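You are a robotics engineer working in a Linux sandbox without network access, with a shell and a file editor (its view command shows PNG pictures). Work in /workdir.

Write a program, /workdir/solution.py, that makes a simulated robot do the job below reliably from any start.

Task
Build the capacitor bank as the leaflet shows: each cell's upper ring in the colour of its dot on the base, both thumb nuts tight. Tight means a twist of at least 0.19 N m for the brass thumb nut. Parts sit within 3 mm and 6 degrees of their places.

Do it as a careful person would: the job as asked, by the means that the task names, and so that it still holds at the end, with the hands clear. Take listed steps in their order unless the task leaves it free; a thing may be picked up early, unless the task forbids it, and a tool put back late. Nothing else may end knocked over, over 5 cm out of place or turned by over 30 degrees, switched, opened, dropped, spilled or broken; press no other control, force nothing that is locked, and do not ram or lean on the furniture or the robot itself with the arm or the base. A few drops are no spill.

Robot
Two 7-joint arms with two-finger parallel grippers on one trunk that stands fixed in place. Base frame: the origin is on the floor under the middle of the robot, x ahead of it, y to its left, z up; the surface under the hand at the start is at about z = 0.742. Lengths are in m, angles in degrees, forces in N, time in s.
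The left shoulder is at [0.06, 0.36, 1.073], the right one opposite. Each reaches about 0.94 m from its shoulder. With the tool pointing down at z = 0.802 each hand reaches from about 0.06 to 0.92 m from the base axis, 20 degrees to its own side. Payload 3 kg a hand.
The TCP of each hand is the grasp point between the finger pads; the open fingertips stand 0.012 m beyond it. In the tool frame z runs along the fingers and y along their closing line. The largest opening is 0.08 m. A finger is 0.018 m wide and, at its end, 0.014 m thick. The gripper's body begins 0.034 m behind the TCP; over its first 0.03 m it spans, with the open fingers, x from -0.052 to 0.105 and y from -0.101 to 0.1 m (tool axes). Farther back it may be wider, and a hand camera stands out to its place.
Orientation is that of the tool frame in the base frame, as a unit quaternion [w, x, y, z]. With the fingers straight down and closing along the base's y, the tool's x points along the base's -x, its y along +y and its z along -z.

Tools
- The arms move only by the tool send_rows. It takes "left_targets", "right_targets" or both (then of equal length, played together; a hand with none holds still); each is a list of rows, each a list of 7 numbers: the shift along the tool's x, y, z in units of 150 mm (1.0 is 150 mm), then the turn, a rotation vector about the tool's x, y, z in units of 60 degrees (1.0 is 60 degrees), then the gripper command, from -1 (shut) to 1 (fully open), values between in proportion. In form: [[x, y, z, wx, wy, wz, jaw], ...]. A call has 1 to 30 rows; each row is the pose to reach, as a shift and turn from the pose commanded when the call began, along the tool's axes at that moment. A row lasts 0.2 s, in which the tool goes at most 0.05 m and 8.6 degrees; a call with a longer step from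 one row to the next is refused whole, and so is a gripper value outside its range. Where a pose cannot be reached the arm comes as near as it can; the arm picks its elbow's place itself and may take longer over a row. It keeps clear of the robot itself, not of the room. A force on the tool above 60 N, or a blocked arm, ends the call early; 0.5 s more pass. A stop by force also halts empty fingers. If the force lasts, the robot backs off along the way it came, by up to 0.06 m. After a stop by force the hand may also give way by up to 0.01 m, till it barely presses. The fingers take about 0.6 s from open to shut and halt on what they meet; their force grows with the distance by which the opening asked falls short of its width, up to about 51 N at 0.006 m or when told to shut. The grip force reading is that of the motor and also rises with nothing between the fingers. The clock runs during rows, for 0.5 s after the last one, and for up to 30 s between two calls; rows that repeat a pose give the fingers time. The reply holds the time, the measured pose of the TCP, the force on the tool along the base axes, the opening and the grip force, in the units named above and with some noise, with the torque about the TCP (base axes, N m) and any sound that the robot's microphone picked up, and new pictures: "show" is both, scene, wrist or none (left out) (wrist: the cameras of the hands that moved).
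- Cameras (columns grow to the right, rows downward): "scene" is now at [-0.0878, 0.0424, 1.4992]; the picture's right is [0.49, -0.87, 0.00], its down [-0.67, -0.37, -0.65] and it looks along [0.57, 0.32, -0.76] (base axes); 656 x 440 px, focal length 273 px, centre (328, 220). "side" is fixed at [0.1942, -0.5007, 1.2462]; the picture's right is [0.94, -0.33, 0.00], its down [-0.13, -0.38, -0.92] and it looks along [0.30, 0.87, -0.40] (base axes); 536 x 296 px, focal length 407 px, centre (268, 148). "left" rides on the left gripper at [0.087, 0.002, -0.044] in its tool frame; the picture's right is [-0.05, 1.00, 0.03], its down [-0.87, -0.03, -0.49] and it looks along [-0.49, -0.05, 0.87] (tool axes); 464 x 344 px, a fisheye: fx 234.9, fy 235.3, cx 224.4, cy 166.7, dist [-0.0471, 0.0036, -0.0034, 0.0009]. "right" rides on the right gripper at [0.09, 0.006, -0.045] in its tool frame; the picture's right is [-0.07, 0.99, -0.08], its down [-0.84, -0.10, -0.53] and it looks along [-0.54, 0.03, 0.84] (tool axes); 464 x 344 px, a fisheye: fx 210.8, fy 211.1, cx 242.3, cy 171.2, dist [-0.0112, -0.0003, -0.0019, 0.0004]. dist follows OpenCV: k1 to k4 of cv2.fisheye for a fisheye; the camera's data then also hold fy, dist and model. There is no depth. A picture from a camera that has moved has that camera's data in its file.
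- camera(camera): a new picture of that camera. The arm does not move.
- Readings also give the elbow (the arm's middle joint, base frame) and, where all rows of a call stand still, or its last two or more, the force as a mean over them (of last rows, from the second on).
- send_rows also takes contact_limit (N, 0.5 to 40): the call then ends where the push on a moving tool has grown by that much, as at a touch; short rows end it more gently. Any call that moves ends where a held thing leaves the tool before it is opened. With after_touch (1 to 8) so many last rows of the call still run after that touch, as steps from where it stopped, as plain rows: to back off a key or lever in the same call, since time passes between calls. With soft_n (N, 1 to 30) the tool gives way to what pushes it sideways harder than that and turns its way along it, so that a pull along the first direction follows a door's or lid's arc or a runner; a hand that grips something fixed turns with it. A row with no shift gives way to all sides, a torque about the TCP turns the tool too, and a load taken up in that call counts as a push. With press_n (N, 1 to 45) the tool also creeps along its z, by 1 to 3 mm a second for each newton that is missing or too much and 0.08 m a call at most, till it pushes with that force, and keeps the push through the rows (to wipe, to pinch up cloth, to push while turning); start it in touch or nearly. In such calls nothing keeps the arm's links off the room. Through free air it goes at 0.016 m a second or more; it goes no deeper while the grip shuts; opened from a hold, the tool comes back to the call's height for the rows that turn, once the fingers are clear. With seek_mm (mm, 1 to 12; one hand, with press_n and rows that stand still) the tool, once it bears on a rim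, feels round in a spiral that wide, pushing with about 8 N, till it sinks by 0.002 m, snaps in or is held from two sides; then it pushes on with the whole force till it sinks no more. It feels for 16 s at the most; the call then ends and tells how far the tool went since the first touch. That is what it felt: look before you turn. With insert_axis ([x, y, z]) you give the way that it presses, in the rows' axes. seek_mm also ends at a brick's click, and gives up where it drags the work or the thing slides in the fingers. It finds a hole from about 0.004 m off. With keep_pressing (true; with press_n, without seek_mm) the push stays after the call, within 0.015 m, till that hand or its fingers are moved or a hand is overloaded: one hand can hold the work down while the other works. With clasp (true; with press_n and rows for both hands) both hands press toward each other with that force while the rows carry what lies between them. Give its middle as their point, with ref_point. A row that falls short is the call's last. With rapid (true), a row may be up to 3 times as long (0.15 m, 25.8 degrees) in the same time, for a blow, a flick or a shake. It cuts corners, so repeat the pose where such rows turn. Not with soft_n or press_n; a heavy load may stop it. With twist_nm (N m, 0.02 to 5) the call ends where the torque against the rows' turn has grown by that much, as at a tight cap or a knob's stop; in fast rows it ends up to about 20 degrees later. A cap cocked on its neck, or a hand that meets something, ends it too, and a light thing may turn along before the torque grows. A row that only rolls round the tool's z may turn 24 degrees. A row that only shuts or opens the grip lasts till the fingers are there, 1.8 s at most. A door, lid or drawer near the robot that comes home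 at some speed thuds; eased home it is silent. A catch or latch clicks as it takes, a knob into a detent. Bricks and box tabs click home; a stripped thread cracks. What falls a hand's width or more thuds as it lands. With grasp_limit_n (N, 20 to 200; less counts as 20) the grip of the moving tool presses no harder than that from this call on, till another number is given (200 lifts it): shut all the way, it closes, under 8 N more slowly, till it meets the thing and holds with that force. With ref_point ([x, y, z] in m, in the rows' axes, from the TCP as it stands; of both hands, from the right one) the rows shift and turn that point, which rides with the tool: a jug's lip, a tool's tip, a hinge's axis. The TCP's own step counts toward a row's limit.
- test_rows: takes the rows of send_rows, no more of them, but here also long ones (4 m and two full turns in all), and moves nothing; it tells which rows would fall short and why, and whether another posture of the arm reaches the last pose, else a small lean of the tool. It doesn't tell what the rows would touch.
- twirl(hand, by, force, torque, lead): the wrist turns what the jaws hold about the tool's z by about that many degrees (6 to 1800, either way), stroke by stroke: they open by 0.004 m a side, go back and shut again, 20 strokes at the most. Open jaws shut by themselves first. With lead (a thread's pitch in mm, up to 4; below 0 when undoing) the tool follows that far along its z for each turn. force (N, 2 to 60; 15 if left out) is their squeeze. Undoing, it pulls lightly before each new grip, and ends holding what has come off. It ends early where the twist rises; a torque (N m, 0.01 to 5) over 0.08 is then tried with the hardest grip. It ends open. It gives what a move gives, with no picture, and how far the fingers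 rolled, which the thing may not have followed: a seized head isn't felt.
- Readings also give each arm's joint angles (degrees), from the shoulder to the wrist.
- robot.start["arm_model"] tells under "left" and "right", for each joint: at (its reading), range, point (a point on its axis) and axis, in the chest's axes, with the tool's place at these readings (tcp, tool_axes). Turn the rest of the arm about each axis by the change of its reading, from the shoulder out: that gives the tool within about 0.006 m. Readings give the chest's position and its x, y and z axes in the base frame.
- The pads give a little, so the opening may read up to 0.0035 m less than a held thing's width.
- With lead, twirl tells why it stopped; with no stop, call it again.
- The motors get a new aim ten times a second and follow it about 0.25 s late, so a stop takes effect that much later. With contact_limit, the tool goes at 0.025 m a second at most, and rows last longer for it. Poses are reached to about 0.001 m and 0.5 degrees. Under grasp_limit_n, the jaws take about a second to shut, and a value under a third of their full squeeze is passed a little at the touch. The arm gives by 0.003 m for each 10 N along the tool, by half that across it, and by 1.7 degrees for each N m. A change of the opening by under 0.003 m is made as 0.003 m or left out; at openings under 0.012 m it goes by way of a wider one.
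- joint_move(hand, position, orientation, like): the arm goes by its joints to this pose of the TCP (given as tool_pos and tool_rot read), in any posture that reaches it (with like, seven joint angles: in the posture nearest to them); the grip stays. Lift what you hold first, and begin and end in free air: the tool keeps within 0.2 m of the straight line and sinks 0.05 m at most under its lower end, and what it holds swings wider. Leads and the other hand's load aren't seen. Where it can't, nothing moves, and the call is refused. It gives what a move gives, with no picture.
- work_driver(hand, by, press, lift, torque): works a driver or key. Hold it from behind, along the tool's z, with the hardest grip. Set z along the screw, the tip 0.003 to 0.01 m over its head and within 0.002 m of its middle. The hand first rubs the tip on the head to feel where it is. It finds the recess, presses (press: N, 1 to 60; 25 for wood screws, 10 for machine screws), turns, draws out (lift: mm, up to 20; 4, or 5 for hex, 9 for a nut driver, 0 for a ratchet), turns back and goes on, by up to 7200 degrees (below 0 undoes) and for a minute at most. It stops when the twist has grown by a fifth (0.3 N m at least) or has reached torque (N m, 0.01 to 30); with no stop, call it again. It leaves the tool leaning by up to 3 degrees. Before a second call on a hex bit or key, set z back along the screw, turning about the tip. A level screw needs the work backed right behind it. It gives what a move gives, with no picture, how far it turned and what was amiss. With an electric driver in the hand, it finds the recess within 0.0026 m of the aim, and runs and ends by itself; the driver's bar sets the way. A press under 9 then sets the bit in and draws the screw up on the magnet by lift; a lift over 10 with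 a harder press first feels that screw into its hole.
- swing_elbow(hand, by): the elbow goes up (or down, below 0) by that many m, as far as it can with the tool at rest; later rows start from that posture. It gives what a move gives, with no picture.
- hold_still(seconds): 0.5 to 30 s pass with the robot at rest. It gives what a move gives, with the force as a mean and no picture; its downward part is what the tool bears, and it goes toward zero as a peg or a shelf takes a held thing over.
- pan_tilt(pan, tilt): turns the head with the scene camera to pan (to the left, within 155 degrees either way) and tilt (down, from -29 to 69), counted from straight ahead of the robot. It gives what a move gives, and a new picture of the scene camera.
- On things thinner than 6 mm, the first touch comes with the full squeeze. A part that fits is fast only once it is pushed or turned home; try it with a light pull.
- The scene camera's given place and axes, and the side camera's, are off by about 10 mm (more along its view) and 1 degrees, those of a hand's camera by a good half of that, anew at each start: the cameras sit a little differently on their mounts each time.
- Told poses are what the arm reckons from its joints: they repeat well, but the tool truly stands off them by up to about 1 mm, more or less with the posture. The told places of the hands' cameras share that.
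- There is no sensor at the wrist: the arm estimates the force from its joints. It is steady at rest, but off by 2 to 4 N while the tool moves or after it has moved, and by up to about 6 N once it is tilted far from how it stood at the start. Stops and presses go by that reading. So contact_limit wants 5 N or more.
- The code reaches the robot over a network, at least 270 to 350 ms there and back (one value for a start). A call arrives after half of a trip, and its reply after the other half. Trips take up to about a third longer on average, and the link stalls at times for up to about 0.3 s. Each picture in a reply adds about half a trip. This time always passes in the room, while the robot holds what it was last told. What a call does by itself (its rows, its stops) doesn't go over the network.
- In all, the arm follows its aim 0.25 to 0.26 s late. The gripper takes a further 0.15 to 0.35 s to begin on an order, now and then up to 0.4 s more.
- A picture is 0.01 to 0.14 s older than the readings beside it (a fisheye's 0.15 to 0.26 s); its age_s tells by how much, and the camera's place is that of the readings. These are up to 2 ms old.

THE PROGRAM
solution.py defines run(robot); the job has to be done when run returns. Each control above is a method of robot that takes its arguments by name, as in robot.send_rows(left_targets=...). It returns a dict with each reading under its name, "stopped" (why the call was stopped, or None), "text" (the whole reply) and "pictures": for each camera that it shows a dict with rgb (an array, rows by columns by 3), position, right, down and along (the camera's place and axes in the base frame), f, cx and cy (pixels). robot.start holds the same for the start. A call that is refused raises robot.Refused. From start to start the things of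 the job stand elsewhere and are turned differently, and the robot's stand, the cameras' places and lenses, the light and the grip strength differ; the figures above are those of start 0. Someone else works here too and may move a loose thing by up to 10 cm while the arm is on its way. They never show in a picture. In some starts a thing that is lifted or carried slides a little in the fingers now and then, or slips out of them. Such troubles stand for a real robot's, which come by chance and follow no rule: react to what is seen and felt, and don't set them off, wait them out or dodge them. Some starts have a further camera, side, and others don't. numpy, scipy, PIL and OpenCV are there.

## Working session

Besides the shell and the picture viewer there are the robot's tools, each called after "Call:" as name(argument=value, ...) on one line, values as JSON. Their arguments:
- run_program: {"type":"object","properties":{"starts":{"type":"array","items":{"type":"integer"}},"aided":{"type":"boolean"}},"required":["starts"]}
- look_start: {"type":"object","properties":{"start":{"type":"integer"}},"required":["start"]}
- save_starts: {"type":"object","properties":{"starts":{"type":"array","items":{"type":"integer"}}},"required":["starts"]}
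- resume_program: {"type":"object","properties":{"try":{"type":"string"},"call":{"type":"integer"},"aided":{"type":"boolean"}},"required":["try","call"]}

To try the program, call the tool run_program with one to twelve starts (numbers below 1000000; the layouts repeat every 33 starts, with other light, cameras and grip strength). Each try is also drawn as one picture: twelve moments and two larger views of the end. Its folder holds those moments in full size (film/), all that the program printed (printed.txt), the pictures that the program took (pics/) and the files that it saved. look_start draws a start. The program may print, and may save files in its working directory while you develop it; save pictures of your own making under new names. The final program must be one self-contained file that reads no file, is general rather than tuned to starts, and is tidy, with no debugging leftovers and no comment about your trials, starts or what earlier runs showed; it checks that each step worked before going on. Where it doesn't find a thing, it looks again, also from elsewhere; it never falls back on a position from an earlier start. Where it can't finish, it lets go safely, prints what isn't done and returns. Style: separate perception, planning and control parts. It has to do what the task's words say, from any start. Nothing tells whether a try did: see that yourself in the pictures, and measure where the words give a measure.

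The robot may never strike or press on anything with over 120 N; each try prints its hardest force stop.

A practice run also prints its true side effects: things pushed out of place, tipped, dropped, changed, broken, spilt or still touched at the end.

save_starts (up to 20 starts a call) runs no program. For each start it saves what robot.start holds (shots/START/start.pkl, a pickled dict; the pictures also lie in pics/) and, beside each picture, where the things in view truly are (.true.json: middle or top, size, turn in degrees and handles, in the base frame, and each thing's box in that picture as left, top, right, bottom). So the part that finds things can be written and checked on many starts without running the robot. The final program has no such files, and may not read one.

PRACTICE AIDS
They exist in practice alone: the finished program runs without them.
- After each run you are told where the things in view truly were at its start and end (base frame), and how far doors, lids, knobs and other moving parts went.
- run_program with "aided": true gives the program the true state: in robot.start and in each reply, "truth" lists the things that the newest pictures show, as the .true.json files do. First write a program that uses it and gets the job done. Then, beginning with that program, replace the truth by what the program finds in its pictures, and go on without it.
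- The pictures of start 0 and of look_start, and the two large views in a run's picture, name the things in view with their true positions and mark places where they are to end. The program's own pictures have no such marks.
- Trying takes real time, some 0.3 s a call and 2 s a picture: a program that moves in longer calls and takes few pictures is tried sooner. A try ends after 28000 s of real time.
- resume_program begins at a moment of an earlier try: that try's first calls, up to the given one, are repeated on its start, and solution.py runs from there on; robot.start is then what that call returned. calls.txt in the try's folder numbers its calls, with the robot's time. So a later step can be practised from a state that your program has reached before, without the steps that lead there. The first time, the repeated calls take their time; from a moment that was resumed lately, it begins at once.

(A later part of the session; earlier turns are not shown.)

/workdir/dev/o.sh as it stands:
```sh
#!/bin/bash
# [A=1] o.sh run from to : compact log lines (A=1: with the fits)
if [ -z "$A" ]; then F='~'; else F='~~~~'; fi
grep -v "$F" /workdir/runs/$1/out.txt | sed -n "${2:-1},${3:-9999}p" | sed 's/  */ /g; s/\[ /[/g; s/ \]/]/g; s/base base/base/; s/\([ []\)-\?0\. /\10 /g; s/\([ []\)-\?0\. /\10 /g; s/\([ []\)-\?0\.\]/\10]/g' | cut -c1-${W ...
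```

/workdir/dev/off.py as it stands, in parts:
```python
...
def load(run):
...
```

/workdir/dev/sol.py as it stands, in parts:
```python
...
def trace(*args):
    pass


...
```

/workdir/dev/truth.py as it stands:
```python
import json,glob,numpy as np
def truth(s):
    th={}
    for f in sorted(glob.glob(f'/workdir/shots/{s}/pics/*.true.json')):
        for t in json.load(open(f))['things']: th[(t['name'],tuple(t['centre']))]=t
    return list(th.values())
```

```bash
cd /workdir && cat src/h_arm.py src/i_move.py
```

```text
# ======================================================================================
# Control
# ======================================================================================

class Arm:
    """One arm with its gripper and its camera."""

    def __init__(self, robot, side):
        self.robot, self.side = robot, side
        self.note(robot.start)
        self.kinematics = Kinematics(robot.start["arm_model"][side], np.array(robot.start["chest position"]))
        self.eye = Eye(robot.start["pictures"][side], self.tool)
        self.asked, self.asked_opening, self.parked = self.tool, MAX_OPENING, False
        self.load, self.held, self.slack = None, None, 0.0  # the part in the fingers, its pose there, how askew it was taken

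    def note(self, reply):
        def reading(name):
            return np.array(reply[f"{self.side}_{name}"], float)

        self.tool = pose(reading("tool_pos"), Rotation.from_quat(np.roll(reading("tool_rot"), -1)).as_matrix())
        self.joints, self.force = np.radians(reading("joint angles")), reading("force")
        self.opening, self.stopped = float(reading("grip_width")), reply.get("stopped")
        return reply

    def call(self, control, **arguments):
        try:
            return self.note(getattr(self.robot, control)(**arguments))
        except self.robot.Refused as refusal:
            raise Trouble(f"{control} was refused: {refusal}") from refusal

    def follow(self, poses, opening=None, **options):
        """Runs through tool poses, one a row. Tells whether it got to the end."""
        self.asked_opening = self.asked_opening if opening is None else min(opening, MAX_OPENING)
        jaw = 2 * self.asked_opening / MAX_OPENING - 1
        for start in range(0, len(poses), 30):
            path = np.array([self.asked, *poses[start:start + 30]])
            steps = inverse(self.asked) @ path[1:]
            rows = np.c_[steps[:, :3, 3] / 0.15, rotation_vector(steps[:, :3, :3]) / 60, np.full(len(steps), jaw)]
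            self.call("send_rows", **{f"{self.side}_targets": rows.tolist()}, **options)
            if self.stopped:
                passed = [blend(a, b, share) for a, b in zip(path, path[1:]) for share in np.linspace(0, 1, 40)]
                self.assume(min(passed, key=lambda frame: length((frame - self.tool)[:3, 3])), "row's line" in self.stopped)
                return False
            self.assume(path[-1], self.is_at(path[-1], (1.6 + 0.15 * length(self.force)) * MM))
        return True

    def assume(self, asked, holds):
        """Rows count from the pose last asked for, unless the robot has given that up for the measured one."""
        self.asked = asked if holds else self.tool

    def line(self, *corners, stride=0.035, opening=None, **options):
        """Goes straight from corner to corner, by one stride a row at most."""
        poses, start = [], self.asked
        for corner, most in zip(corners, np.broadcast_to(stride, len(corners))):
            step = inverse(start) @ corner
            count = 1 + int(max(length(step[:3, 3]) / most, length(rotation_vector(step[:3, :3])) / 6))
            poses, start = poses + [blend(start, corner, (k + 1) / count) for k in range(count)], corner
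        return self.follow(poses + poses[-1:], opening, **options)

    def feel(self, *corners, stride=0.01, limit=10):
        """Goes slowly and stops at a touch. Tells whether it got to the end untouched."""
        return self.line(*corners, stride=stride, contact_limit=limit)

    def seek(self):
        """Bears down on the load and feels round in a spiral till it sinks."""
        self.follow([self.asked] * 3, press_n=8, seek_mm=4, insert_axis=(-self.asked[2, :3]).tolist())
        self.asked = self.tool

    def swing(self, tool, joints):
        """Goes to a tool pose by the joints. Tells whether it got there."""
        try:
            self.call("joint_move", hand=self.side, position=tool[:3, 3].tolist(), like=np.degrees(joints).tolist(),
                      orientation=np.roll(Rotation.from_matrix(tool[:3, :3]).as_quat(), 1).tolist())
            self.assume(tool, self.is_at(tool, 2 * MM))
        except Trouble:
            path = np.linspace(self.joints, joints, 3 + int(np.degrees(abs(joints - self.joints).max()) / 5))
            self.line(*self.kinematics.forward(path[1:-1])[0], tool)
        return not self.stopped and self.is_at(tool, 0.01)

    def dropped(self):
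        """Whether the fingers have shut on nothing."""
        return self.opening < 3 * MM

    def is_at(self, tool, within):
        return is_near(self.tool, tool, within)

    def set_fingers(self, opening):
        self.follow([self.asked] * 3, opening)

    def look(self):
        view = View(self.robot.camera(camera=self.side)["pictures"][self.side], self.eye, self.opening)
        self.tool = view.tool
        return view


class Mover:
    """Moves the arms about without touching anything. One arm works at a time, while the other is parked."""

    def __init__(self, planner):
        self.planner, self.scene, self.arms = planner, planner.scene, planner.arms

    def other(self, arm):
        return self.arms[arm is self.arms[0]]

    def body(self, arm):
        """The hand with its load, as balls in the tool's frame."""
        load = [moved_balls(arm.held, self.scene.shapes[arm.load.kind].balls)] if arm.load else []
        return np.vstack([PALM, finger_balls(arm.opening)] + load)

    def travel(self, arm, stop):
        for tool, joints in self.planner.route(arm, stop, self.body(arm), arm.load):
            arm.parked = False
            if not arm.swing(tool, joints):
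                raise Trouble(f"the {arm.side} arm stopped on its way: {arm.stopped}")

    def park(self, arm):
        if not arm.parked:
            self.travel(arm, self.planner.parking(arm))
            arm.parked = True

    def go(self, arm, stop):
        self.park(self.other(arm))
        self.travel(arm, stop)

    def go_over(self, arm, tool):
        self.go(arm, self.planner.standoff(arm, tool, self.body(arm), arm.load))

    @staticmethod
    def descend(arm, tool):
        """From a standoff across to over a pose, and warily down to it."""
        arm.feel(shifted(tool, (arm.asked - tool)[2, 3] * Z), tool)
        if arm.stopped and not arm.dropped():
            arm.feel(tool, stride=5 * MM)
        if arm.stopped or not arm.is_at(tool, 4 * MM):
            raise Trouble(f"the {arm.side} hand did not get down: {arm.stopped}")

    def ascend(self, arm):
        """Up off a part or with it, and across to a standoff."""
        clear = shifted(arm.asked, 0.025 * (Z if arm.load else way_out(arm.tool)))
        tool, _ = self.planner.standoff(arm, clear, self.body(arm), arm.load)
        arm.line(clear, shifted(clear, (tool - clear)[2, 3] * Z), tool, stride=[0.008, 0.025, 0.025])


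# ======================================================================================
# The job: looking round
# ======================================================================================

ROUGH_BASE_TOP = 0.756
SURVEY_PLACES = ([(-0.05, -0.12), (-0.3, -0.12), (-0.32, 0.05), (-0.3, 0.2), (-0.05, 0.1)],
                 [(0.15, -0.12), (0.36, -0.12), (0.36, 0.04), (0.34, 0.19), (0.15, 0.1)])


class Lookout:
    """Takes the hand cameras to where they see what has to be known."""

    def __init__(self, mover):
        self.mover, self.planner, self.scene, self.arms = mover, mover.planner, mover.scene, mover.arms

    def look_round(self, arm, stops):
        views = []
        for stop in stops:
            try:
                self.mover.go(arm, stop)
            except Trouble as trouble:
                print(f"left out a view: {trouble}")
                continue
            arm.follow([arm.asked] * (1 if arm.asked_opening == MAX_OPENING else 4), MAX_OPENING)
            views.append(arm.look())
        return views

    def find_the_base(self, middle):
        """Looks from high up round a rough guess."""
        left, right = self.arms
        right.parked = right.swing(*self.planner.parking(right))
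        for x, y, z, pitch in ((0.03, 0, 0.3, -5), (0.03, 0, 0.3, 15), (-0.03, -0.08, 0.32, 0), (-0.03, 0.06, 0.32, 0), (-0.06, 0, 0.22, 20)):
            reach = middle + [x, y, z] - left.kinematics.shoulder
            tool = pose(left.kinematics.shoulder + reach * min(1, 0.68 / length(reach)), tool_rotation(heading(reach) / 2, pitch))
            if left.swing(tool, left.kinematics.solve(tool[None])[0][0]) and left.follow([tool]):
                found = find_base(left.look(), middle, 0.4)
                if found:
                    return found
        raise Trouble("the base was not found")

    def calibrate(self, arm, base_known):
        views = []
        for count in (8, 5, 5):
            views += self.look_round(arm, self.planner.calibration_stops(arm, count))
            found = calibrate(arm.eye, views, self.scene.base, self.scene.scale, base_known)
            if found:
                return found
        raise Trouble(f"the {arm.side} camera could not be calibrated")

    def overview(self, arm, places):
        stops = (stop for x, y in places for stop in self.planner.views_of(arm, carry(self.scene.mat, [x, y, 0]), 0.09, 0.28, 1))
        return self.look_round(arm, stops)

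    def survey(self):
        """Calibrates each hand's camera on the base's dots, and looks over that hand's half of the bench."""
        scene, (left, right) = self.scene, self.arms
        scene.begin(*self.find_the_base(scene.base[:3, 3]))
        scene.begin(*self.calibrate(left, False))
        views = self.overview(left, SURVEY_PLACES[0])
        self.calibrate(right, True)
        for arm, places in itertools.islice(itertools.cycle(zip(self.arms, SURVEY_PLACES)), 1, 4):
            views += self.overview(arm, places)
            if scene.find_fixtures(views):
                break
        scene.find_missing(views, scene.area)
        scene.add_board()

    def free_arm(self, point):
        return min(self.arms, key=lambda arm: (bool(arm.load), length((point - arm.kinematics.shoulder)[:2]) + 0.15 * arm.parked))

    def review(self, point):
        """Looks anew at what lies round a point, from several sides."""
        arm, point = self.free_arm(point), np.r_[point[:2], self.scene.bench]
        views = self.look_round(arm, self.planner.views_of(arm, point, 0.12, 0.25, 4))
        if len(views) > 1:
            self.scene.review(views, self.scene.around(point, 0.22), [arm.load for arm in self.arms])

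    def search(self, slots):
        """Looks over the bench till there is a part for one of these slots."""
        for x, y in itertools.chain(*SURVEY_PLACES):
            if not any(self.scene.loose(slot.kind) for slot in slots):
                self.review(carry(self.scene.mat, [x, y, 0]))

    def inspect(self, slot, part):
        """Measures from two sides how a part sits, and counts it as built in if it sits right."""
        scene, reach = self.scene, max(SIZES[part.kind][0] * self.scene.unit / 2, 0.06)
        point = np.r_[part.frame[:2, 3], scene.base[2, 3] + 0.04]
        arm = min(self.arms, key=lambda arm: (bool(arm.load), arm.parked))
        views = scene.see_bank(self.look_round(arm, self.planner.views_of(arm, point, reach, 0.13, 2)))
        seen = scene.see_placed(part, slot.pose(scene), views) if views else None
        if seen is None:
            raise Trouble(f"the {slot.name} is not to be seen in its place")
        part.frame = seen
        trace("note", slot.name, np.array(slot.miss(scene, seen)) * [1e3, 1e3, 1], (inverse(slot.pose(scene)) @ seen)[:3, 3] * 1e3)
        if not slot.fits(scene, part):
            raise Trouble(f"the {slot.name} does not sit right")
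        slot.part, part.built_in = part, True
```

```bash
cd /workdir && cat src/j_job.py; cat dev/rec.py dev/build.py dev/resume.py dev/restore.py dev/job.py
```

```text
# ======================================================================================
# The job: handling parts
# ======================================================================================

PUSH = {"link": 6, "frame": 10, "bar": 10, "cell": 10, "red post": 7, "black post": 7, "nut": 6}
ASIDE = np.array([(0, 0), (0, 0), (1.3, 0), (-1.3, 0), (0, 1.2), (0, -1.2), (2.6, 0), (-2.6, 0)]) * MM


class Fitter:
    """Takes parts, builds them in and sets them down, and checks each of these moves."""

    def __init__(self, mover):
        self.mover, self.planner, self.scene = mover, mover.planner, mover.scene

    def close_in(self, plan, height_doubt):
        """Looks at the part that is to be taken, and moves the planned grip along with it."""
        part, seen = plan.part, self.scene.see_resting(plan.part, plan.arm.look(), height_doubt)
        if seen is None:
            raise Trouble(f"the {part.kind} is not where it was")
        tool, part.frame = seen @ inverse(part.frame) @ plan.take, seen
        if not is_near(tool, plan.take, 8 * MM):
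            raise Trouble(f"the {part.kind} has moved a little")
        plan.take = tool

    def take(self, plan):
        arm, part, near = plan.arm, plan.part, 0.03 * way_out(plan.take)
        self.mover.go_over(arm, shifted(plan.take, near))
        gap = finger_gaps(self.scene.solids(part), plan.take[None], plan.grip.width)[0]
        arm.set_fingers(plan.grip.width + max(gap, GAPS[-1]))
        self.close_in(plan, 0.1 * MM)
        self.mover.descend(arm, shifted(plan.take, near))
        self.close_in(plan, 0.6 * MM)
        arm.feel(shifted(plan.take, 0.9 * near), plan.take, stride=5 * MM, limit=8)
        if not arm.is_at(plan.take, 3 * MM):
            raise Trouble(f"the fingers did not get round the {part.kind}")
        arm.set_fingers(0)
        trace("note", "grip", arm.opening * 1e3, plan.grip.width * 1e3, gap * 1e3)
        if not -5 * MM < arm.opening - plan.grip.width < 10 * MM:
            arm.set_fingers(plan.grip.width + max(gap, GAPS[-1]))
            raise Trouble(f"the fingers did not close on the {part.kind}")
        square = shifted(inverse(plan.grip.tool), (inverse(arm.tool) @ plan.take)[:3, 3] * [1, 0, 1])
        axes = square[:3, 2], (inverse(plan.take) @ part.frame)[:3, 2]
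        arm.load, arm.slack = part, angle_between(*axes)
        arm.held = pose(rotation=turn(unit(np.cross(*axes)), 0.7 * arm.slack)) @ square
        self.mover.ascend(arm)
        self.check_load(arm)

    def check_load(self, arm):
        """Looks how the part lies in the fingers. Returns that view."""
        view = arm.look()
        held = None if arm.dropped() else self.scene.see_held(arm.load, arm.held, arm.slack, view)
        if held is None:
            raise Trouble(f"the {arm.load.kind} has slipped")
        arm.held, arm.load.frame = held, arm.tool @ held
        return view

    def sight(self, arm):
        """Looks at the load and the bank. Returns by how much the arm misjudges its pose, and whether the bank showed."""
        view = self.check_load(arm)
        showed = bool(self.scene.see_bank([view]))
        return view.drift, showed

    def aim(self, plan, drift):
        """The tool pose that puts the load into its slot."""
        tool = inverse(drift) @ plan.slot.aim(self.scene) @ plan.spin @ inverse(plan.arm.held)
        if not (plan.holds_as_planned() or self.planner.allows(plan, tool)):
            raise Trouble(f"the {plan.part.kind} has slid too far in the fingers")
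        return tool

    def bring_over_slot(self, plan):
        """Brings the load to just over its slot."""
        arm, slot, scene = plan.arm, plan.slot, self.scene
        plan.spin = inverse(slot.pose(scene)) @ plan.leave @ inverse(plan.grip.tool)
        self.mover.go_over(arm, shifted(plan.leave, -0.1 * scene.base[:3, 1] * (slot.kind == "bar")))  # a bar would hide the bank
        drift, showed = self.sight(arm)
        if not (showed or plan.tries):
            raise Trouble("the bank is not where it was")
        if slot.kind == "bar":
            self.mover.go_over(arm, plan.leave)
        self.mover.descend(arm, shifted(self.aim(plan, drift), (slot.ledges[0] * scene.unit + (14 if slot.kind == "cell" else 6) * MM) * Z))

    def sink(self, plan, tool, goal):
        """Lowers the load toward a height over its slot, till it touches. Returns the height at which it is seen."""
        arm, slot, height = plan.arm, plan.slot, (plan.arm.asked - tool)[2, 3]
        heights = min(goal + 0.02, height), min(goal, height)
        arm.feel(*[shifted(arm.asked, (to - height) * Z) for to in heights], stride=[5 * MM, 1.5 * MM], limit=PUSH[slot.kind])
        across, above, askew = slot.miss(self.scene, self.sight(arm)[0] @ arm.load.frame)
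        trace("note", "sink", (arm.tool - tool)[:3, 3] * 1e3, bool(arm.stopped), "miss", np.array([across * 1e3, above * 1e3, askew]))
        return above if across < 6 * MM else np.inf

    def lower(self, plan, tool):
        """Lowers the load into its slot, feeling for the way in where it catches. Tells whether it got home."""
        arm, ledges = plan.arm, np.array(plan.slot.ledges) * self.scene.unit
        arm.feel(shifted(tool, (arm.asked - tool)[2, 3] * Z), shifted(tool, (ledges[0] + 2.5 * MM) * Z))
        if plan.slot.kind in BEAMS:  # caught at one end, a beam would swivel in the fingers rather than stop the arm
            return all(self.sink(plan, tool, goal) < goal + 6 * MM for goal in (ledges[0] - 9 * MM, -MM))
        above = self.sink(plan, tool, -MM)
        for _ in ledges:
            if 0.58 * ledges[-1] < above < ledges[0] + 3 * MM:
                arm.seek()
                above = self.sink(plan, tool, -MM)
        return above < 0.58 * ledges[-1]

    def insert(self, plan):
        """Puts the load into its slot, and tries again a little aside if it does not go in."""
        arm, slot = plan.arm, plan.slot
        line_of_sight = turn(Z, heading(plan.leave[:3, :3] @ arm.eye.mount[:3, 3]))[:, :2]
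        for aside in ASIDE if slot.kind in BEAMS else ASIDE[:4]:
            tool = shifted(self.aim(plan, self.sight(arm)[0]), line_of_sight @ aside)
            if self.lower(plan, tool):
                return
            arm.feel(shifted(arm.asked, max((tool - arm.asked)[2, 3] + slot.ledges[0] * self.scene.unit + 6 * MM, 4 * MM) * Z), limit=20)
        raise Trouble(f"the {slot.name} does not go in")

    def let_go(self, plan):
        arm = plan.arm
        gap = finger_gaps(self.scene.solids(plan.part), arm.tool[None], plan.grip.width)[0]
        arm.set_fingers(max(plan.grip.width, arm.opening) + np.clip(gap, GAPS[-1], GAPS[1]))
        plan.part.frame, arm.load = arm.tool @ arm.held, None

    def screw_on(self, plan):
        arm, slot = plan.arm, plan.slot
        tool, ledge = self.aim(plan, self.sight(arm)[0]), slot.ledges[0] * self.scene.unit
        arm.feel(shifted(tool, (arm.asked - tool)[2, 3] * Z), shifted(tool, (ledge + 2.5 * MM) * Z))
        arm.feel(shifted(tool, (ledge - 6 * MM) * Z), stride=1.5 * MM, limit=6)
        self.sight(arm)
        trace("note", "nut on", (arm.tool - tool)[:3, 3] * 1e3, arm.force)
        for _ in range(6):
            arm.call("twirl", hand=arm.side, by=1080, torque=0.25, lead=1.0)
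            trace("note", "twirl", (arm.tool - tool)[:3, 3] * 1e3, arm.force, arm.opening)
            arm.look()
            if arm.stopped:
                break
        arm.load.frame, arm.load = arm.tool @ arm.held, None
        arm.asked, arm.asked_opening = arm.tool, arm.opening

    def build_in(self, plan):
        self.bring_over_slot(plan)
        if plan.slot.kind == "nut":
            self.screw_on(plan)
        else:
            self.insert(plan)
            self.let_go(plan)
        self.mover.ascend(plan.arm)

    def set_down(self, plan):
        arm, part = plan.arm, plan.part
        self.mover.go_over(arm, plan.leave)
        tool = plan.leave @ inverse(plan.grip.tool) @ inverse(arm.held)
        self.mover.descend(arm, shifted(tool, 0.025 * Z))
        arm.feel(shifted(tool, 5 * MM * Z), shifted(tool, -3 * MM * Z), stride=[5 * MM, 1.5 * MM], limit=6)
        if arm.dropped() or (arm.tool - tool)[2, 3] > 8 * MM:
            raise Trouble(f"the {part.kind} did not get down to its spot")
        self.let_go(plan)
        part.frame = settled(part.kind, self.scene.shapes[part.kind], part.frame, self.scene.bench)
        self.mover.ascend(arm)


# ======================================================================================
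# The job: the leaflet's steps
# ======================================================================================

class Job:
    def __init__(self, robot):
        head = robot.start["pictures"]["scene"]
        looked_at = head["position"] + head["along"] * (ROUGH_BASE_TOP - head["position"][2]) / head["along"][2]
        self.arms, self.steps = [Arm(robot, "left"), Arm(robot, "right")], leaflet_steps()
        self.scene = Scene(pose(looked_at, turn(Z, -90)), 1.0)
        self.planner = Planner(self.scene, self.arms)
        self.mover = Mover(self.planner)
        self.lookout, self.fitter = Lookout(self.mover), Fitter(self.mover)
        self.plan = None  # the transfer that was last begun

    def do(self):
        self.lookout.survey()
        for step in self.steps:
            self.complete(step)

    def complete(self, step):
        self.planner.failures = []
        for _ in range(10 + 3 * len(step)):
            slots = [slot for slot in step if slot.part is None]
            if not slots:
                return
            trace("state", self)
            try:
                self.advance(slots)
            except Trouble as trouble:
                print(f"trouble: {trouble}")
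                self.recover(slots)
        raise Trouble("there were too many troubles")

    def advance(self, slots):
        """Brings one part into one of the slots, or nearer to it."""
        if self.plan and self.plan.arm.load:
            self.plan = self.planner.onward(self.plan, slots if self.plan.tries < 2 else [])
        else:
            self.lookout.search(slots)
            self.plan = None
            self.plan = self.planner.choose(slots)
            print(f"{self.plan.arm.side} hand: {self.plan.part.kind} to {self.plan.slot.name if self.plan.slot else 'a free spot'}")
            trace("plan", self.plan)
            self.fitter.take(self.plan)
            if not self.plan.holds_as_planned():
                self.plan = self.planner.onward(self.plan, slots if self.plan.slot else [])
        trace("plan", self.plan)
        if self.plan.slot:
            self.fitter.build_in(self.plan)
            self.lookout.inspect(self.plan.slot, self.plan.part)
        else:
            self.fitter.set_down(self.plan)

    def recover(self, slots):
        """Gets the hand clear, looks anew at where the trouble was, and accepts parts that have come to sit right."""
        plan, scene = self.plan, self.scene
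        scene.hints = [Part(slot.kind, slot.pose(scene)) for slot in slots]
        try:
            if plan:
                self.planner.failures.append(plan.leave if plan.arm.load else plan.take)
                plan.tries, point = plan.tries + 1, plan.arm.tool[:3, 3]
                self.mover.ascend(plan.arm)
                if plan.arm.load and plan.arm.dropped():
                    scene.parts.remove(plan.part)
                    plan.arm.load = None
                elif plan.arm.load:
                    self.mover.park(plan.arm)
                    plan.part.frame = plan.arm.tool @ plan.arm.held
                self.lookout.review(point)
            else:
                for part in scene.loose(slots[0].kind):
                    self.lookout.review(part.frame[:3, 3])
            for slot in slots:
                for part in scene.loose(slot.kind):
                    if slot.part is None and slot.fits(scene, part, 2):
                        self.lookout.inspect(slot, part)
        except Trouble as trouble:
            print(f"trouble: {trouble}")

    def wind_down(self):
        """Sets down what is still held, takes both hands clear, and tells what is not done."""
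        try:
            if self.plan and self.plan.arm.load:
                self.fitter.set_down(self.planner.onward(self.plan, []))
            for arm in self.arms:
                self.mover.park(arm)
        except Trouble as trouble:
            print(f"trouble: {trouble}")
        undone = [slot.name for step in self.steps for slot in step if slot.part is None]
        print(f"not done: {', '.join(undone)}" if undone else "the bank is built")


def run(robot):
    job = Job(robot)
    try:
        job.do()
    except Trouble as trouble:
        print(f"giving up: {trouble}")
    finally:
        job.wind_down()


# ---- dev recorder ----
import pickle as _pk, contextlib as _cl, time as _time, sys as _sys, traceback as _tb
np.set_printoptions(suppress=True, precision=2, linewidth=200)
LOG = []; TRACE = []; _NOW = [0]; _LAST = [0]; LIMIT = 2200; CALLS = 1100; _SEEN = set()
def trace(tag, *a):
    if tag == 'note': print(f'   [{len(LOG)-1}]', *[round(x, 1) if isinstance(x, float) else x.round(1) if isinstance(x, np.ndarray) else x for x in a]); return
    if tag == 'state':
        J = a[0]; S = J.scene; p = J.plan; slots = sum(J.steps, [])
        TRACE.append((len(LOG)-1, tag, dict(base=S.base, scale=S.scale, mat=S.mat, bench=S.bench, area=(S.area.x, S.area.y),
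            fixtures={k: (s.frame, s.half, s.round, s.holes) for k, s in S.fixtures.items()}, parts=[(q.kind, q.frame, q.built_in) for q in S.parts],
            slots=[s.part and S.parts.index(s.part) for s in slots], arms=[(r.eye.correction, r.parked, r.asked, r.asked_opening, r.load and S.parts.index(r.load), r.held, r.slack) for r in J.arms],
            plan=p and p.arm.load and (J.arms.index(p.arm), p.grip.tool, p.grip.width, p.grip.final, p.take, p.leave, p.slot and slots.index(p.slot), p.tries))))
        if _NOW[0] > LIMIT or len(LOG) > CALLS: raise Trouble('dev limit')
        return
    if tag == 'plan':
        if a[0] is _LAST[0]: return
        _LAST[0] = a[0]
        p = a[0]; print(f'   [{len(LOG)-1}] t={_NOW[0]:.0f} cost {p.cost:.1f} at {p.part.frame[:3,3]*1e3} tilt {angle_between(p.take[:3,2],-Z):.0f}/{angle_between(p.leave[:3,2],-Z):.0f} grip {p.grip.tool[:3,3]*1e3}')
        TRACE.append((len(LOG)-1, tag, p.part.kind, p.take, p.leave, p.grip.tool, p.slot and p.slot.name)); return
    kind, shape, guess, frame, views, screens, support, sure = a
    v = views[0]; R = v.tool[:3, :3].T if tag == 'held' else np.eye(3)
    print(f'      [{len(LOG)-1}] ~{tag} {kind} d {(R@(frame-guess)[:3,3]*1e3).round(1)} r {(R@rotation_vector(frame[:3,:3]@guess[:3,:3].T)).round(1)} sup {support:.2f} {sure:.2f}')
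    TRACE.append((len(LOG)-1, tag, kind, guess, frame, [(s.frame, s.half, s.round, s.holes) for s in screens], support, shape.unit / MM, v.eye.correction))
class _Rec:
    def __init__(s, robot): s._r = robot; s.start = robot.start; s.Refused = robot.Refused; LOG.append(('start', {}, robot.start))
    def __getattr__(s, name):
        f = getattr(s._r, name)
        def call(**kw):
            try: r = f(**kw)
            except s.Refused as e:
                LOG.append((name, kw, {'refused': str(e)})); print(f'   [{len(LOG)-1}] {name} REFUSED {e}'); raise
            LOG.append((name, kw, r)); _NOW[0] = r.get('clock', _NOW[0])
            if r.get('stopped') and 'as was asked' not in r['stopped']: print(f'   [{len(LOG)-1}] {name} STOP {r["stopped"].split("; the commanded")[0]}')
            for k in r:
                if not k.startswith(('left_', 'right_', 'chest', 'head', 'left joints', 'right joints', 'taken', 'stopped')) and k not in ('text', 'clock', 'truth', 'pictures') and (k, str(r[k])) not in _SEEN: _SEEN.add((k, str(r[k]))); print(f'   [{len(LOG)-1}] KEY {k}: {r[k]}')
            return r
        return call
_run = run
def run(robot):
    try:
        with open('out.txt', 'w', buffering=1) as f, _cl.redirect_stdout(f):
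            try: _run(_Rec(robot))
            except Exception: _tb.print_exc(file=f)
            print('cpu', round(_time.process_time(), 1))
    finally: _pk.dump(LOG, open('log.pkl', 'wb')); _pk.dump(TRACE, open('trace.pkl', 'wb'))
    print(''.join(open('out.txt').readlines()[-2:])[-250:])
import sys,glob
parts=sorted(glob.glob('/workdir/src/*.py'))+['/workdir/dev/'+a+'.py' for a in sys.argv[1:]]
open('/workdir/solution.py','w').write(''.join(open(p).read() for p in parts).rstrip('\n')+'\n')
open('/workdir/dev/sol.py','w').write(''.join(open(p).read() for p in sorted(glob.glob('/workdir/src/*.py'))))
"""resume.py run idx [calls] [extra..] : builds solution.py that goes on from the state saved at call idx of that run"""
import sys,pickle,base64,zlib,subprocess,numpy as np,copy,os
run,idx=sys.argv[1],int(sys.argv[2]); calls=int(sys.argv[3]) if len(sys.argv)>3 else 1100
L=pickle.load(open(f'/workdir/runs/{run}/log.pkl','rb')); T=pickle.load(open(f'/workdir/runs/{run}/trace.pkl','rb'))
D=[t[2] for t in T if t[1]=='state' and t[0]==idx][-1]
st=copy.deepcopy(L[0][2]); st.pop('truth',0)
for p in st['pictures'].values(): p['rgb']=p['rgb']*0
last=[r for n,k,r in L[:idx+1] if 'left_tool_pos' in r][-1]; last={k:v for k,v in last.items() if k.startswith(('left_','right_'))}
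blob=base64.b64encode(zlib.compress(pickle.dumps((st,last,D))))
open('/workdir/dev/_resume.py','w').write(open('/workdir/dev/restore.py').read()+f'''
import pickle as _p, base64 as _b, zlib as _z
_ST, _READ, _D = _p.loads(_z.decompress(_b.b64decode({blob!r})))
_init = Job.__init__
def _resumed(self, robot):
    robot.start = _ST; LOG[0] = ('start', {{}}, _ST); _init(self, robot)
    for r in self.arms: r.note(_READ)
    restore(self, _D); globals()['CALLS'] = {calls}; globals()['LIMIT'] = 1e9
Job.__init__ = _resumed
Lookout.survey = lambda self: None
''')
subprocess.run(['python3','/workdir/dev/build.py','_resume']+sys.argv[4:]+['rec'])


def restore(J, D):
    S = J.scene; S.begin(D['base'], D['scale']); S.mat, S.bench = D['mat'], D['bench']; S.area = Area(S.mat, *D['area'])
    S.fixtures = {k: Solid(*v) for k, v in D['fixtures'].items()}; S.parts = [Part(*p) for p in D['parts']]; slots = sum(J.steps, [])
    for s, i in zip(slots, D['slots']): s.part = None if i is None else S.parts[i]
    for r, d in zip(J.arms, D['arms']):
        r.eye.correction, r.parked, r.asked, r.asked_opening, i, r.held, r.slack = d; r.load = None if i is None else S.parts[i]
    if D['plan']:
        i, tool, width, final, take, leave, slot, tries = D['plan']; r = J.arms[i]
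        J.plan = Transfer(0, r, r.load, Grip(tool, width, 0, final), take, leave, None if slot is None else slots[slot], tries)
"""job_at(run, idx): a Job with the state last saved at or before that call, and the arms as they stood at idx"""
from show import *
import types
exec(open('/workdir/dev/restore.py').read())
_C={}
def job_at(run,idx):
    if run not in _C: _C.clear(); _C[run]=load_t(run)
    L,E,V,T=_C[run]; J=Job(types.SimpleNamespace(start=L[0][2])); restore(J,[t[2] for t in T if t[1]=='state' and t[0]<=idx][-1])
    for a in J.arms: a.note([r for n,k,r in L[:idx+1] if 'left_tool_pos' in r][-1]); a.asked=a.tool
    return J,L,V,T
```

```bash
cd /workdir && ls runs | tr '\n' ' '; echo; cat dev/f.sh dev/calls.py dev/show.py dev/sum.py; python3 dev/sum.py 016_start18 480 700 | tail -30; ls runs/016_start18
```

```text
003_start0 004_start0 006_start4 007_start4 008_start4 009_start0 009_start24 009_start28 009_start7 010_start11 010_start13 010_start17 010_start21 010_start26 010_start3 010_start30 010_start6 011_start0 011_start11 011_start17 012_start0 012_start13 012_start6 013_start1 013_start10 013_start12 013_start2 013_start26 013_start5 013_start8 013_start9 014_start12 015_start14 015_start15 015_start16 015_start18 015_start19 015_start20 016_start14 016_start15 016_start16 016_start18 016_start19 016_start20 
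#!/bin/bash
# f.sh run from to : log lines with fits, by call number
A=1 /workdir/dev/o.sh $1 | awk -F'[][]' -v a=$2 -v b=$3 '{if($2+0>0 && $1==" ")n=$2+0; if(n>=a && n<=b)print}' | uniq | cut -c2-${W:-100}
"""calls.py run from to [t] : compact list of calls"""
import sys,pickle,numpy as np
from scipy.spatial.transform import Rotation
np.set_printoptions(suppress=True, precision=1, linewidth=200)
L=pickle.load(open(f'/workdir/runs/{sys.argv[1]}/log.pkl','rb'))
only=[a[5:] for a in sys.argv if a.startswith('only=')]
for i in range(int(sys.argv[2]),min(len(L),int(sys.argv[3])+1)):
    n,kw,r=L[i]
    if n=='camera' or (only and n not in only): continue
    s=kw.get('hand') or ('left' if 'left_targets' in kw else 'right')
    if 'refused' in r: print(i,n,r); continue
    o={k:(v if not isinstance(v,list) else len(v)) for k,v in kw.items() if k not in('position','orientation','like','hand')}
    R=Rotation.from_quat(np.roll(r[s+'_tool_rot'],-1)).as_matrix()
    t=f"{i} {n[:5]} {s[0]} {list(o.values())} t{r['clock']:.0f} p{np.array(r[s+'_tool_pos'])*1e3} yaw{np.degrees(np.arctan2(-R[1,0],-R[0,0])):.0f} z{np.degrees(R[:2,2])} F{np.array(r[s+'_force'])} w{r[s+'_grip_width']*1e3:.1f}"
    if 'j' in sys.argv: t+=f" J{np.array(r[s+'_joint angles']).round().astype(int)}"
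    if 'm' in sys.argv: t+=f" M{r[s+'_moment']}"
    print(' '.join(t.split()).replace('[ ','[').replace(' ]',']'),(r.get('stopped') or '')[:50])
    if 't' in sys.argv: print('    ',r['text'])
"""show.py run [raw] [crop=l,t,r,b] [k=scale] [c=cols] idx... : pictures of a run with the fits drawn in"""
import sys; sys.path.insert(0,'/workdir/dev')
from dims import *
def load_t(run):
    L,E,V=load(run); T=pickle.load(open(f'/workdir/runs/{run}/trace.pkl','rb'))
    sc=[t[7] for t in T if t[1] in('see','held')][0]
    T=[t[:7]+(sc,)+t[8:] if t[1]=='base' else t for t in T]
    for t in T:
        if t[1] in('see','base','held') and t[0] in V: V[t[0]].eye.correction=t[8]
    return L,E,V,T
def shape_of(kind,s): return base_shape(s) if kind=='base' else kit_shapes(s)[kind]
if __name__=='__main__':
    run=sys.argv[1]; a=sys.argv[2:]; o=dict(x.split('=') for x in a if '=' in x); L,E,V,T=load_t(run); k=float(o.get('k',1.4)); ims=[]
    l,t_,r,b=map(int,o.get('crop','0,0,464,344').split(','))
    for i in [int(x) for x in a if x.isdigit()]:
        i=min(j for j in V if j>=i); v=V[i]; im=(255*(v.rgb.clip(0,255)/255)**.75).astype(np.uint8)[t_:b,l:r,::-1]; im=cv2.resize(im,None,fx=k,fy=k,interpolation=cv2.INTER_CUBIC)
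        for t in T:
            if t[0]==i and t[1] in('see','base','held') and 'raw' not in a:
                sh=shape_of(t[2],t[7]); e,_=sh.facing(carry(inverse(t[4]),v.place)); P=carry(t[4],e[:,0]); P=P[v.shows(P,[Solid(*s) for s in t[5]])]
                for p in (v.project(P)-[l,t_]+.5)*k-.5: cv2.circle(im,tuple(np.rint(p*8).astype(int)),6,{'see':(255,0,255),'base':(0,255,255),'held':(0,255,0)}[t[1]],-1,cv2.LINE_AA,3)
        cv2.putText(im,str(i),(4,16),0,.55,(0,255,255),2); ims.append(im)
    sheet(ims,min(len(ims),int(o.get('c',2))))
"""sum.py run [from] [to]: one line a transfer"""
import sys,re
lo=int(sys.argv[2]) if len(sys.argv)>2 else 0; hi=int(sys.argv[3]) if len(sys.argv)>3 else 99999
out=[];cur='';i=0
for l in open(f'/workdir/runs/{sys.argv[1]}/out.txt'):
    if '~' in l: continue
    l=' '.join(l.split()).replace('[ ','[').replace(' ]',']'); l=re.sub(r'-?0\.(?=[ \]])',lambda m:'0',l); l=re.sub(r'(\d)\.(?=[ \]])',r'\1',l)
    m=re.match(r'\[(\d+)\] (.*)',l)
    if m: i=int(m[1]); l=m[2]
    if not lo<=i<=hi: continue
    if ' hand: ' in l and not l.startswith('trouble'): out.append(cur); cur=f"{i} {l[0].upper()} {l.split(' to ')[1].replace('lower link ','LL').replace('upper link ','UL') if 'free' not in l else l.split(': ')[1].replace(' to a free spot','>free')}"
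    elif l.startswith('t='): w=l.split(); cur+=f" c{w[2]} {w[w.index('tilt')+1]}"
    elif l.startswith('sink'): cur+=' s'+('!' if 'True' in l else '')+l.split('miss ')[1]
    elif l.startswith('grip'): pass
    elif 'went since' in l: cur+=' seek'+str([round(float(x)*1e3) for x in re.findall(r'-?\d+\.?\d*',l.split(': ')[1])]).replace(',','')
    elif l.startswith('KEY'):
        if not re.search('strokes|rolled|stops so',l): cur+=' '+l
    elif l.startswith('trouble'): cur+=f' **{i} {l[9:].replace("the ","")[:48]}**'
    elif re.match(r'(lower link|upper link|cell|red post|black post|clamp bar|left thumb|right thumb)[^\[]*\[',l): cur+=' ='+re.findall(r'\[.*?\]',l)[0]
    else: cur+=' | '+l[:110]
print('\n'.join(x for x in out+[cur] if x))
 s[0.6 1.5 2.1] =[0.3 0 0]
492 L red post c0.4 0/0 s[3.7 0.3 7.5] =[0.6 0 0]
517 L clamp bar c0.6 0/0 s[1.2 9.8 0.2] s[1.7 0 0.1] =[0.5 0 0.2]
544 L left thumb nut c0.0 0/0 | nut on [-0.4 0.2 9.5] [0.5 -0.2 -0.7] | twirl [-2.4 0.4 9.9] [0.5 -0.4 0.3] 0.0 | twirl STOP the arm was blocked (forearm on something outside) KEY the left forearm leant on something, up to 18 N: | twirl [-1.8 -0.5 8.4] [-0.4 0.1 -0.1] 0.0 KEY the left forearm leant on something, up to 20 N: =[0 2.8 1.6] **571 left thumb nut does not sit right** =[0.6 2.3 0.4]
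590 R right thumb nut c0.4 0/0 c0.0 0/3 | nut on [0.2 -0.6 5.5] [0.5 0.4 -2] | twirl [0.2 0 3.2] [1.1 2.2 -1.6] 0.0 | twirl [-5.2 -4.3 2.4] [0.7 1.5 -1.3] 0.1 | twirl STOP the twist at the wrist rose to the torque asked for | twirl [-5 -2.6 1.7] [1.5 3.1 -1.8] 0.0 =[0.7 0 0] | the bank is built | cpu 246.9
calls.txt
film
film.png
log.pkl
out.txt
pics
printed.txt
solution.py
trace.pkl
```

```bash
cd /workdir && for r in 14 15 16 18 19 20; do echo == $r; grep -n "nut to" runs/016_start$r/out.txt | head -3; done; bash dev/f.sh 016_start18 540 580
```

```text
== 14
418:right hand: nut to right thumb nut
453:right hand: nut to right thumb nut
492:right hand: nut to right thumb nut
== 15
406:left hand: nut to right thumb nut
435:right hand: nut to left thumb nut
478:left hand: nut to right thumb nut
== 16
== 18
382:left hand: nut to left thumb nut
424:right hand: nut to right thumb nut
== 19
== 20
[544] ~base d [-0.5 -1.3 -0.4] r [0 0 0.1] sup 0.68 0.00
[544] ~base d [-0.2 -0.7 -0.1] r [0 0.1 0] sup 0.59 0.00
[544] ~see bar d [0.5 -0.2 0] r [0 0 0.2] sup 0.85 0.70
[544] ~see bar d [0.3 0.5 0.6] r [-0.3 -0.4 0.2] sup 0.85 0.70
[544] ~see bar d [0.5 -0.1 -4.] r [-0.2 -0.5 0.2] sup 0.85 0.69
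[544] clamp bar [0.5 0 0.2] [0.1 0.5 0]
eft hand: nut to left thumb nut
[544] t=1238 cost 0.0 at [351.32 -243.81 746.68] tilt 0/0 grip [0 0 10.49]
[547] ~see nut d [0 1. 0] r [0 0 0] sup 0.79 0.61
[549] ~see nut d [1.3 0.3 -0.5] r [0 0 0] sup 0.86 0.73
[551] grip 25.2 26.2 14.0
[553] ~held nut d [0.8 0.2 -0.5] r [-0.1 0.6 0] sup 0.91 0.00
[555] ~held nut d [-0.5 0.2 0.2] r [0 -0.3 0] sup 0.78 0.00
[555] ~base d [-2. 1.4 -0.4] r [0 0.1 -0.5] sup 0.79 0.00
[557] ~held nut d [1.2 0.2 -0.5] r [0 0.7 0] sup 0.80 0.00
[557] ~base d [1.9 -0.7 0.1] r [0 0 0.4] sup 0.68 0.00
[560] ~held nut d [0.5 0 -0.3] r [-0.1 0 0] sup 0.79 0.00
[560] ~base d [0.3 0.2 -0.2] r [0 0 0] sup 0.69 0.00
[560] nut on [-0.4 0.2 9.5] [0.5 -0.2 -0.7]
[561] KEY fingers rolled: 1080.0
[561] KEY strokes: 7
[561] twirl [-2.4 0.4 9.9] [0.5 -0.4 0.3] 0.0
[563] twirl STOP the arm was blocked (forearm on something outside)
[563] KEY the left forearm leant on something, up to 18 N: 
[563] KEY stops so far: 1
[563] KEY fingers rolled: 171.0
[563] KEY strokes: 2
[563] twirl [-1.8 -0.5 8.4] [-0.4 0.1 -0.1] 0.0
[565] KEY the left forearm leant on something, up to 20 N: 
[571] ~base d [-1.2 -1.3 -0.2] r [0 0 0] sup 0.82 0.00
[571] ~base d [-0.5 -0.7 0.5] r [0 0 0.1] sup 0.68 0.00
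[571] ~see nut d [0 0.1 0] r [0 0 0] sup 0.57 0.14
[571] ~see nut d [-0.7 0.8 0.8] r [-0.4 -0.5 0] sup 0.59 0.13
[571] ~see nut d [0 0 -1.6] r [1.4 0.7 0.7] sup 0.84 0.32
[571] left thumb nut [0 2.8 1.6] [0 0 2.4]
rouble: the left thumb nut does not sit right
```

```bash
cd /workdir && cat dev/replay.py dev/tfind.py dev/off.py; python3 - <<'E'
import pickle,numpy as np,collections
S=collections.defaultdict(list)
for r in (14,15,16,18,19,20):
    T=pickle.load(open(f'runs/016_start{r}/trace.pkl','rb'))
    held={t[0]:t[2] for t in T if t[1]=='held'}
    for t in T:
        if t[1]=='base': S[held.get(t[0],'none')].append(round(t[6],2))
for k,v in S.items(): v=np.sort(v); print(k,len(v),(v<=.5).sum(),v[:14],np.median(v))
E
```

```text
"""replay.py run.. : redoes the traced fits with the present source"""
import sys; sys.path.insert(0,'/workdir/dev')
from job import *
import sol
np.set_printoptions(precision=1)
R={}; G={}
def tr(tag,*a): G[tag]=a
sol.trace=tr
for run in sys.argv[1:]:
    J,L,V,T=job_at(run,9999); seen=[]; out=[]
    for k,t in enumerate(T):
        if t[0]>610: break
        if t[1]=='state': J,_,_,_=job_at(run,t[0]); S=J.scene; seen=[]; part=J.plan and J.plan.part; held=J.plan and J.plan.arm.held; V=_C_V=V
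        if t[1]=='plan' and part is None: plan=t; part=min([q for q in S.parts if q.kind==t[2]],key=lambda q:length((q.frame-t[3])[:3,3]))
        if t[1]=='see' and held is None and part and T[k-1][1] in('plan','see') and t[0] not in seen and len(seen)<2:
            seen.append(t[0]); f=S.see_resting(part,[V[i] for i in seen]); R.setdefault('see '+part.kind,[]).append(G['see'][-1])
            if f is None: out.append(f'{t[0]} NONE')
            else: part.frame=f
        if t[1]=='held':
            if held is None:
                d=inverse(V[t[0]].tool)[:3,:3]@(part.frame-T[k-1][4])[:3,3]; held=shifted(inverse(V[t[0]].tool)@t[3],d*[1,0,1])
            h=S.see_held(part,held,angle_between(inverse(plan[5])[:3,2],(inverse(plan[3])@part.frame)[:3,2]) if len(seen)==2 else 0,V[t[0]]); R.setdefault('kept '+part.kind,[]).append(G['kept'][-2]); seen=[0]*3
            if h is None: out.append(f"{t[0]} {part.kind} LOST {G['kept'][-2]:.2f}")
            else:
                if length((h-held)[:3,3])>.9*MM: out.append(f"{t[0]} {part.kind} {(h-held)[:3,3]*1e3} {G['kept'][-2]:.2f}>{G['held'][-2]:.2f}")
                held=h; part.frame=V[t[0]].tool@held
        if t[1]=='base' and T[k-1][1]=='held' and part.kind!='bar':
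            S.move_base(t[3]); S.see_bank([V[t[0]]]); R.setdefault('base '+part.kind,[]).append(G['base'][-2]); R.setdefault('base old',[]).append(t[6])
            if G['base'][-2]<.52 or t[6]<.5: out.append(f"{t[0]} base {t[6]:.2f}>{G['base'][-2]:.2f}")
    print(run,' '.join('; '.join(out).split()))
np.set_printoptions(precision=2)
for k in sorted(R): print(k,len(R[k]),np.percentile(R[k],[0,10,50,90]))
import sys,os,time; sys.path.insert(0,'/workdir/dev')
from dims import *
import sol
KIND={'blue cell':'cell','copper link':'link','cell frame':'frame','clamp bar':'bar','red terminal post':'red post','black terminal post':'black post','brass thumb nut':'nut'}
fp=sol.find_parts; ALL=[]
def spy(*a): r=fp(*a); ALL.extend((x,a[0],f) for x,f in r); return r
sol.find_parts=spy
def report(S,s):
    T=truth(s); out=[]
    for p in S.parts:
        t=min([t for t in T if KIND[t['name']]==p.kind],key=lambda t:length(t['centre']-p.frame[:3,3])); d=(p.frame[:3,3]-t['centre'])*1e3; tp=truth_pose(t)
        ang=angle_between(tp[:3,2],p.frame[:3,2]); a=angle_between(tp[:3,0],p.frame[:3,0])
        if p.kind in('link','frame','bar'): ang=max(ang,min(a,180-a))
        su=[c[0] for c in ALL if c[2] is p.frame][0]
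        out.append('%s %.2f'%(p.kind[:2],su)+(' !%s %.0f'%(d.round(),ang) if (length(d)>2.5 and not(p.kind=='nut' and length(d)>30 and abs(d[2])<2)) or ang>3 else ''))
    rest=[c for c in ALL if S.has_room(Part(c[1],c[2]))]; rest.sort(key=lambda c:-c[0])
    S.rest=rest
    print('   ',', '.join(o for o,n in zip(out,out[1:]+['']) if '!' in o or o[:2]!=n[:2]),'| miss',S.missing(),'| rest',[(round(float(c[0]),2),c[1]) for c in rest[:2]])
if __name__=='__main__':
  for r in SURVEYS[int(sys.argv[1])::int(sys.argv[2])]:
    s=int(r.split('start')[1]); _,_,vs,o=survey(r); S=Scene(*o['left'][0]); sv=vs[9:13]+vs[21:]; t=time.time(); ALL.clear()
    ok=S.find_fixtures(sv); t1=time.time(); S.find_missing(sv,S.area,list(COUNTS)); S.add_board()
    print(r,ok,'%.3f %.1f %.1f'%(2*S.fixtures['leaflet'].half[0],t1-t,time.time()-t1)); report(S,s)
    pickle.dump(S,open(f'/workdir/runs/{r}/scene.pkl','wb'))
    show=[(c[1],c[2]) for c in S.rest[:1]]+[(p.kind,p.frame) for p in [p for p in S.parts if p.kind=='link'][-1:]+[p for p in S.parts if p.kind=='cell' and abs(p.frame[2,2])<.5 and s in(11,24)]]
    for k,(kind,T) in enumerate(show):
        v=best_views(sv,T[:3,3],1)[0]; im=overlay(v,S.shapes[kind],T,180)
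        if kind=='cell': d=unit(v.project(carry(T,.03*Z))-v.project(T[:3,3])); cv2.arrowedLine(im,(90,90),tuple((90-30*d).astype(int)),(0,0,255),2)
        cv2.imwrite(f'/tmp/f_{s}_{k}.png',im)
import sys,pickle,glob,numpy as np
sys.path.insert(0,'/workdir/dev')
from sol import *
from truth import truth
np.set_printoptions(suppress=True, precision=4, linewidth=200)
def tool_of(r,side):
    return pose(r[side+'_tool_pos'],Rotation.from_quat(np.roll(r[side+'_tool_rot'],-1)).as_matrix())
class Lazy(dict):
    def __getitem__(s,i):
        v=dict.__getitem__(s,i)
        if isinstance(v,tuple): side=v[3]; v=View(*v[:3]); v.side=side; v.i=i; s[i]=v
        return v
    def values(s): return [s[i] for i in s]
def load(run):
    L=pickle.load(open(f'/workdir/runs/{run}/log.pkl','rb'))
    st=L[0][2]
    E={s:Eye(st['pictures'][s],tool_of(st,s)) for s in('left','right')}
    V=Lazy(); W={'left':.08,'right':.08}
    for i,(n,kw,r) in enumerate(L):
        for s in W:
            if s+'_grip_width' in r: W[s]=r[s+'_grip_width']
        if n=='camera' and kw['camera'] in E:
            s=kw['camera']; V[i]=(r['pictures'][s],E[s],W[s],s)
    return L,E,V
import os
SURVEYS=sorted([os.path.basename(r) for r in glob.glob('/workdir/runs/009*')+glob.glob('/workdir/runs/010*')],key=lambda r:int(r.split('start')[1]))
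def survey(run,redo=False):
    L,E,V=load(run); vs=list(V.values()); st=L[0][2]; f=f'/workdir/runs/{run}/cal.pkl'
    if redo or not os.path.exists(f):
        sc=st['pictures']['scene']; aim=sc['position']+sc['along']*(.756-sc['position'][2])/sc['along'][2]
        b=find_base(vs[0],aim,.4); out={}
        for side in E:
            b=calibrate(E[side],[v for v in vs[1:] if v.side==side][:8],*b,side=='right'); out[side]=(b,E[side].correction)
        pickle.dump(out,open(f,'wb'))
    out=pickle.load(open(f,'rb'))
    for s in E: E[s].correction=out[s][1]
    return L,E,vs,out
link 116 15 [0.14 0.14 0.14 0.14 0.15 0.15 0.16 0.16 0.17 0.18 0.31 0.4  0.41 0.44] 0.71
none 809 107 [0. 0. 0. 0. 0. 0. 0. 0. 0. 0. 0. 0. 0. 0.] 0.67
frame 24 0 [0.62 0.64 0.65 0.65 0.67 0.67 0.67 0.68 0.69 0.69 0.69 0.7  0.72 0.73] 0.71
cell 113 3 [0.37 0.49 0.49 0.51 0.51 0.52 0.54 0.55 0.55 0.55 0.56 0.56 0.56 0.56] 0.66
red post 39 0 [0.64 0.65 0.65 0.66 0.66 0.66 0.67 0.67 0.68 0.69 0.69 0.7  0.71 0.71] 0.72
black post 25 0 [0.53 0.55 0.56 0.62 0.63 0.64 0.67 0.67 0.67 0.67 0.68 0.68 0.68 0.7 ] 0.68
bar 166 145 [0. 0. 0. 0. 0. 0. 0. 0. 0. 0. 0. 0. 0. 0.] 0.0
nut 28 6 [0.13 0.2  0.36 0.45 0.46 0.5  0.53 0.53 0.55 0.56 0.56 0.58 0.58 0.65] 0.665
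```

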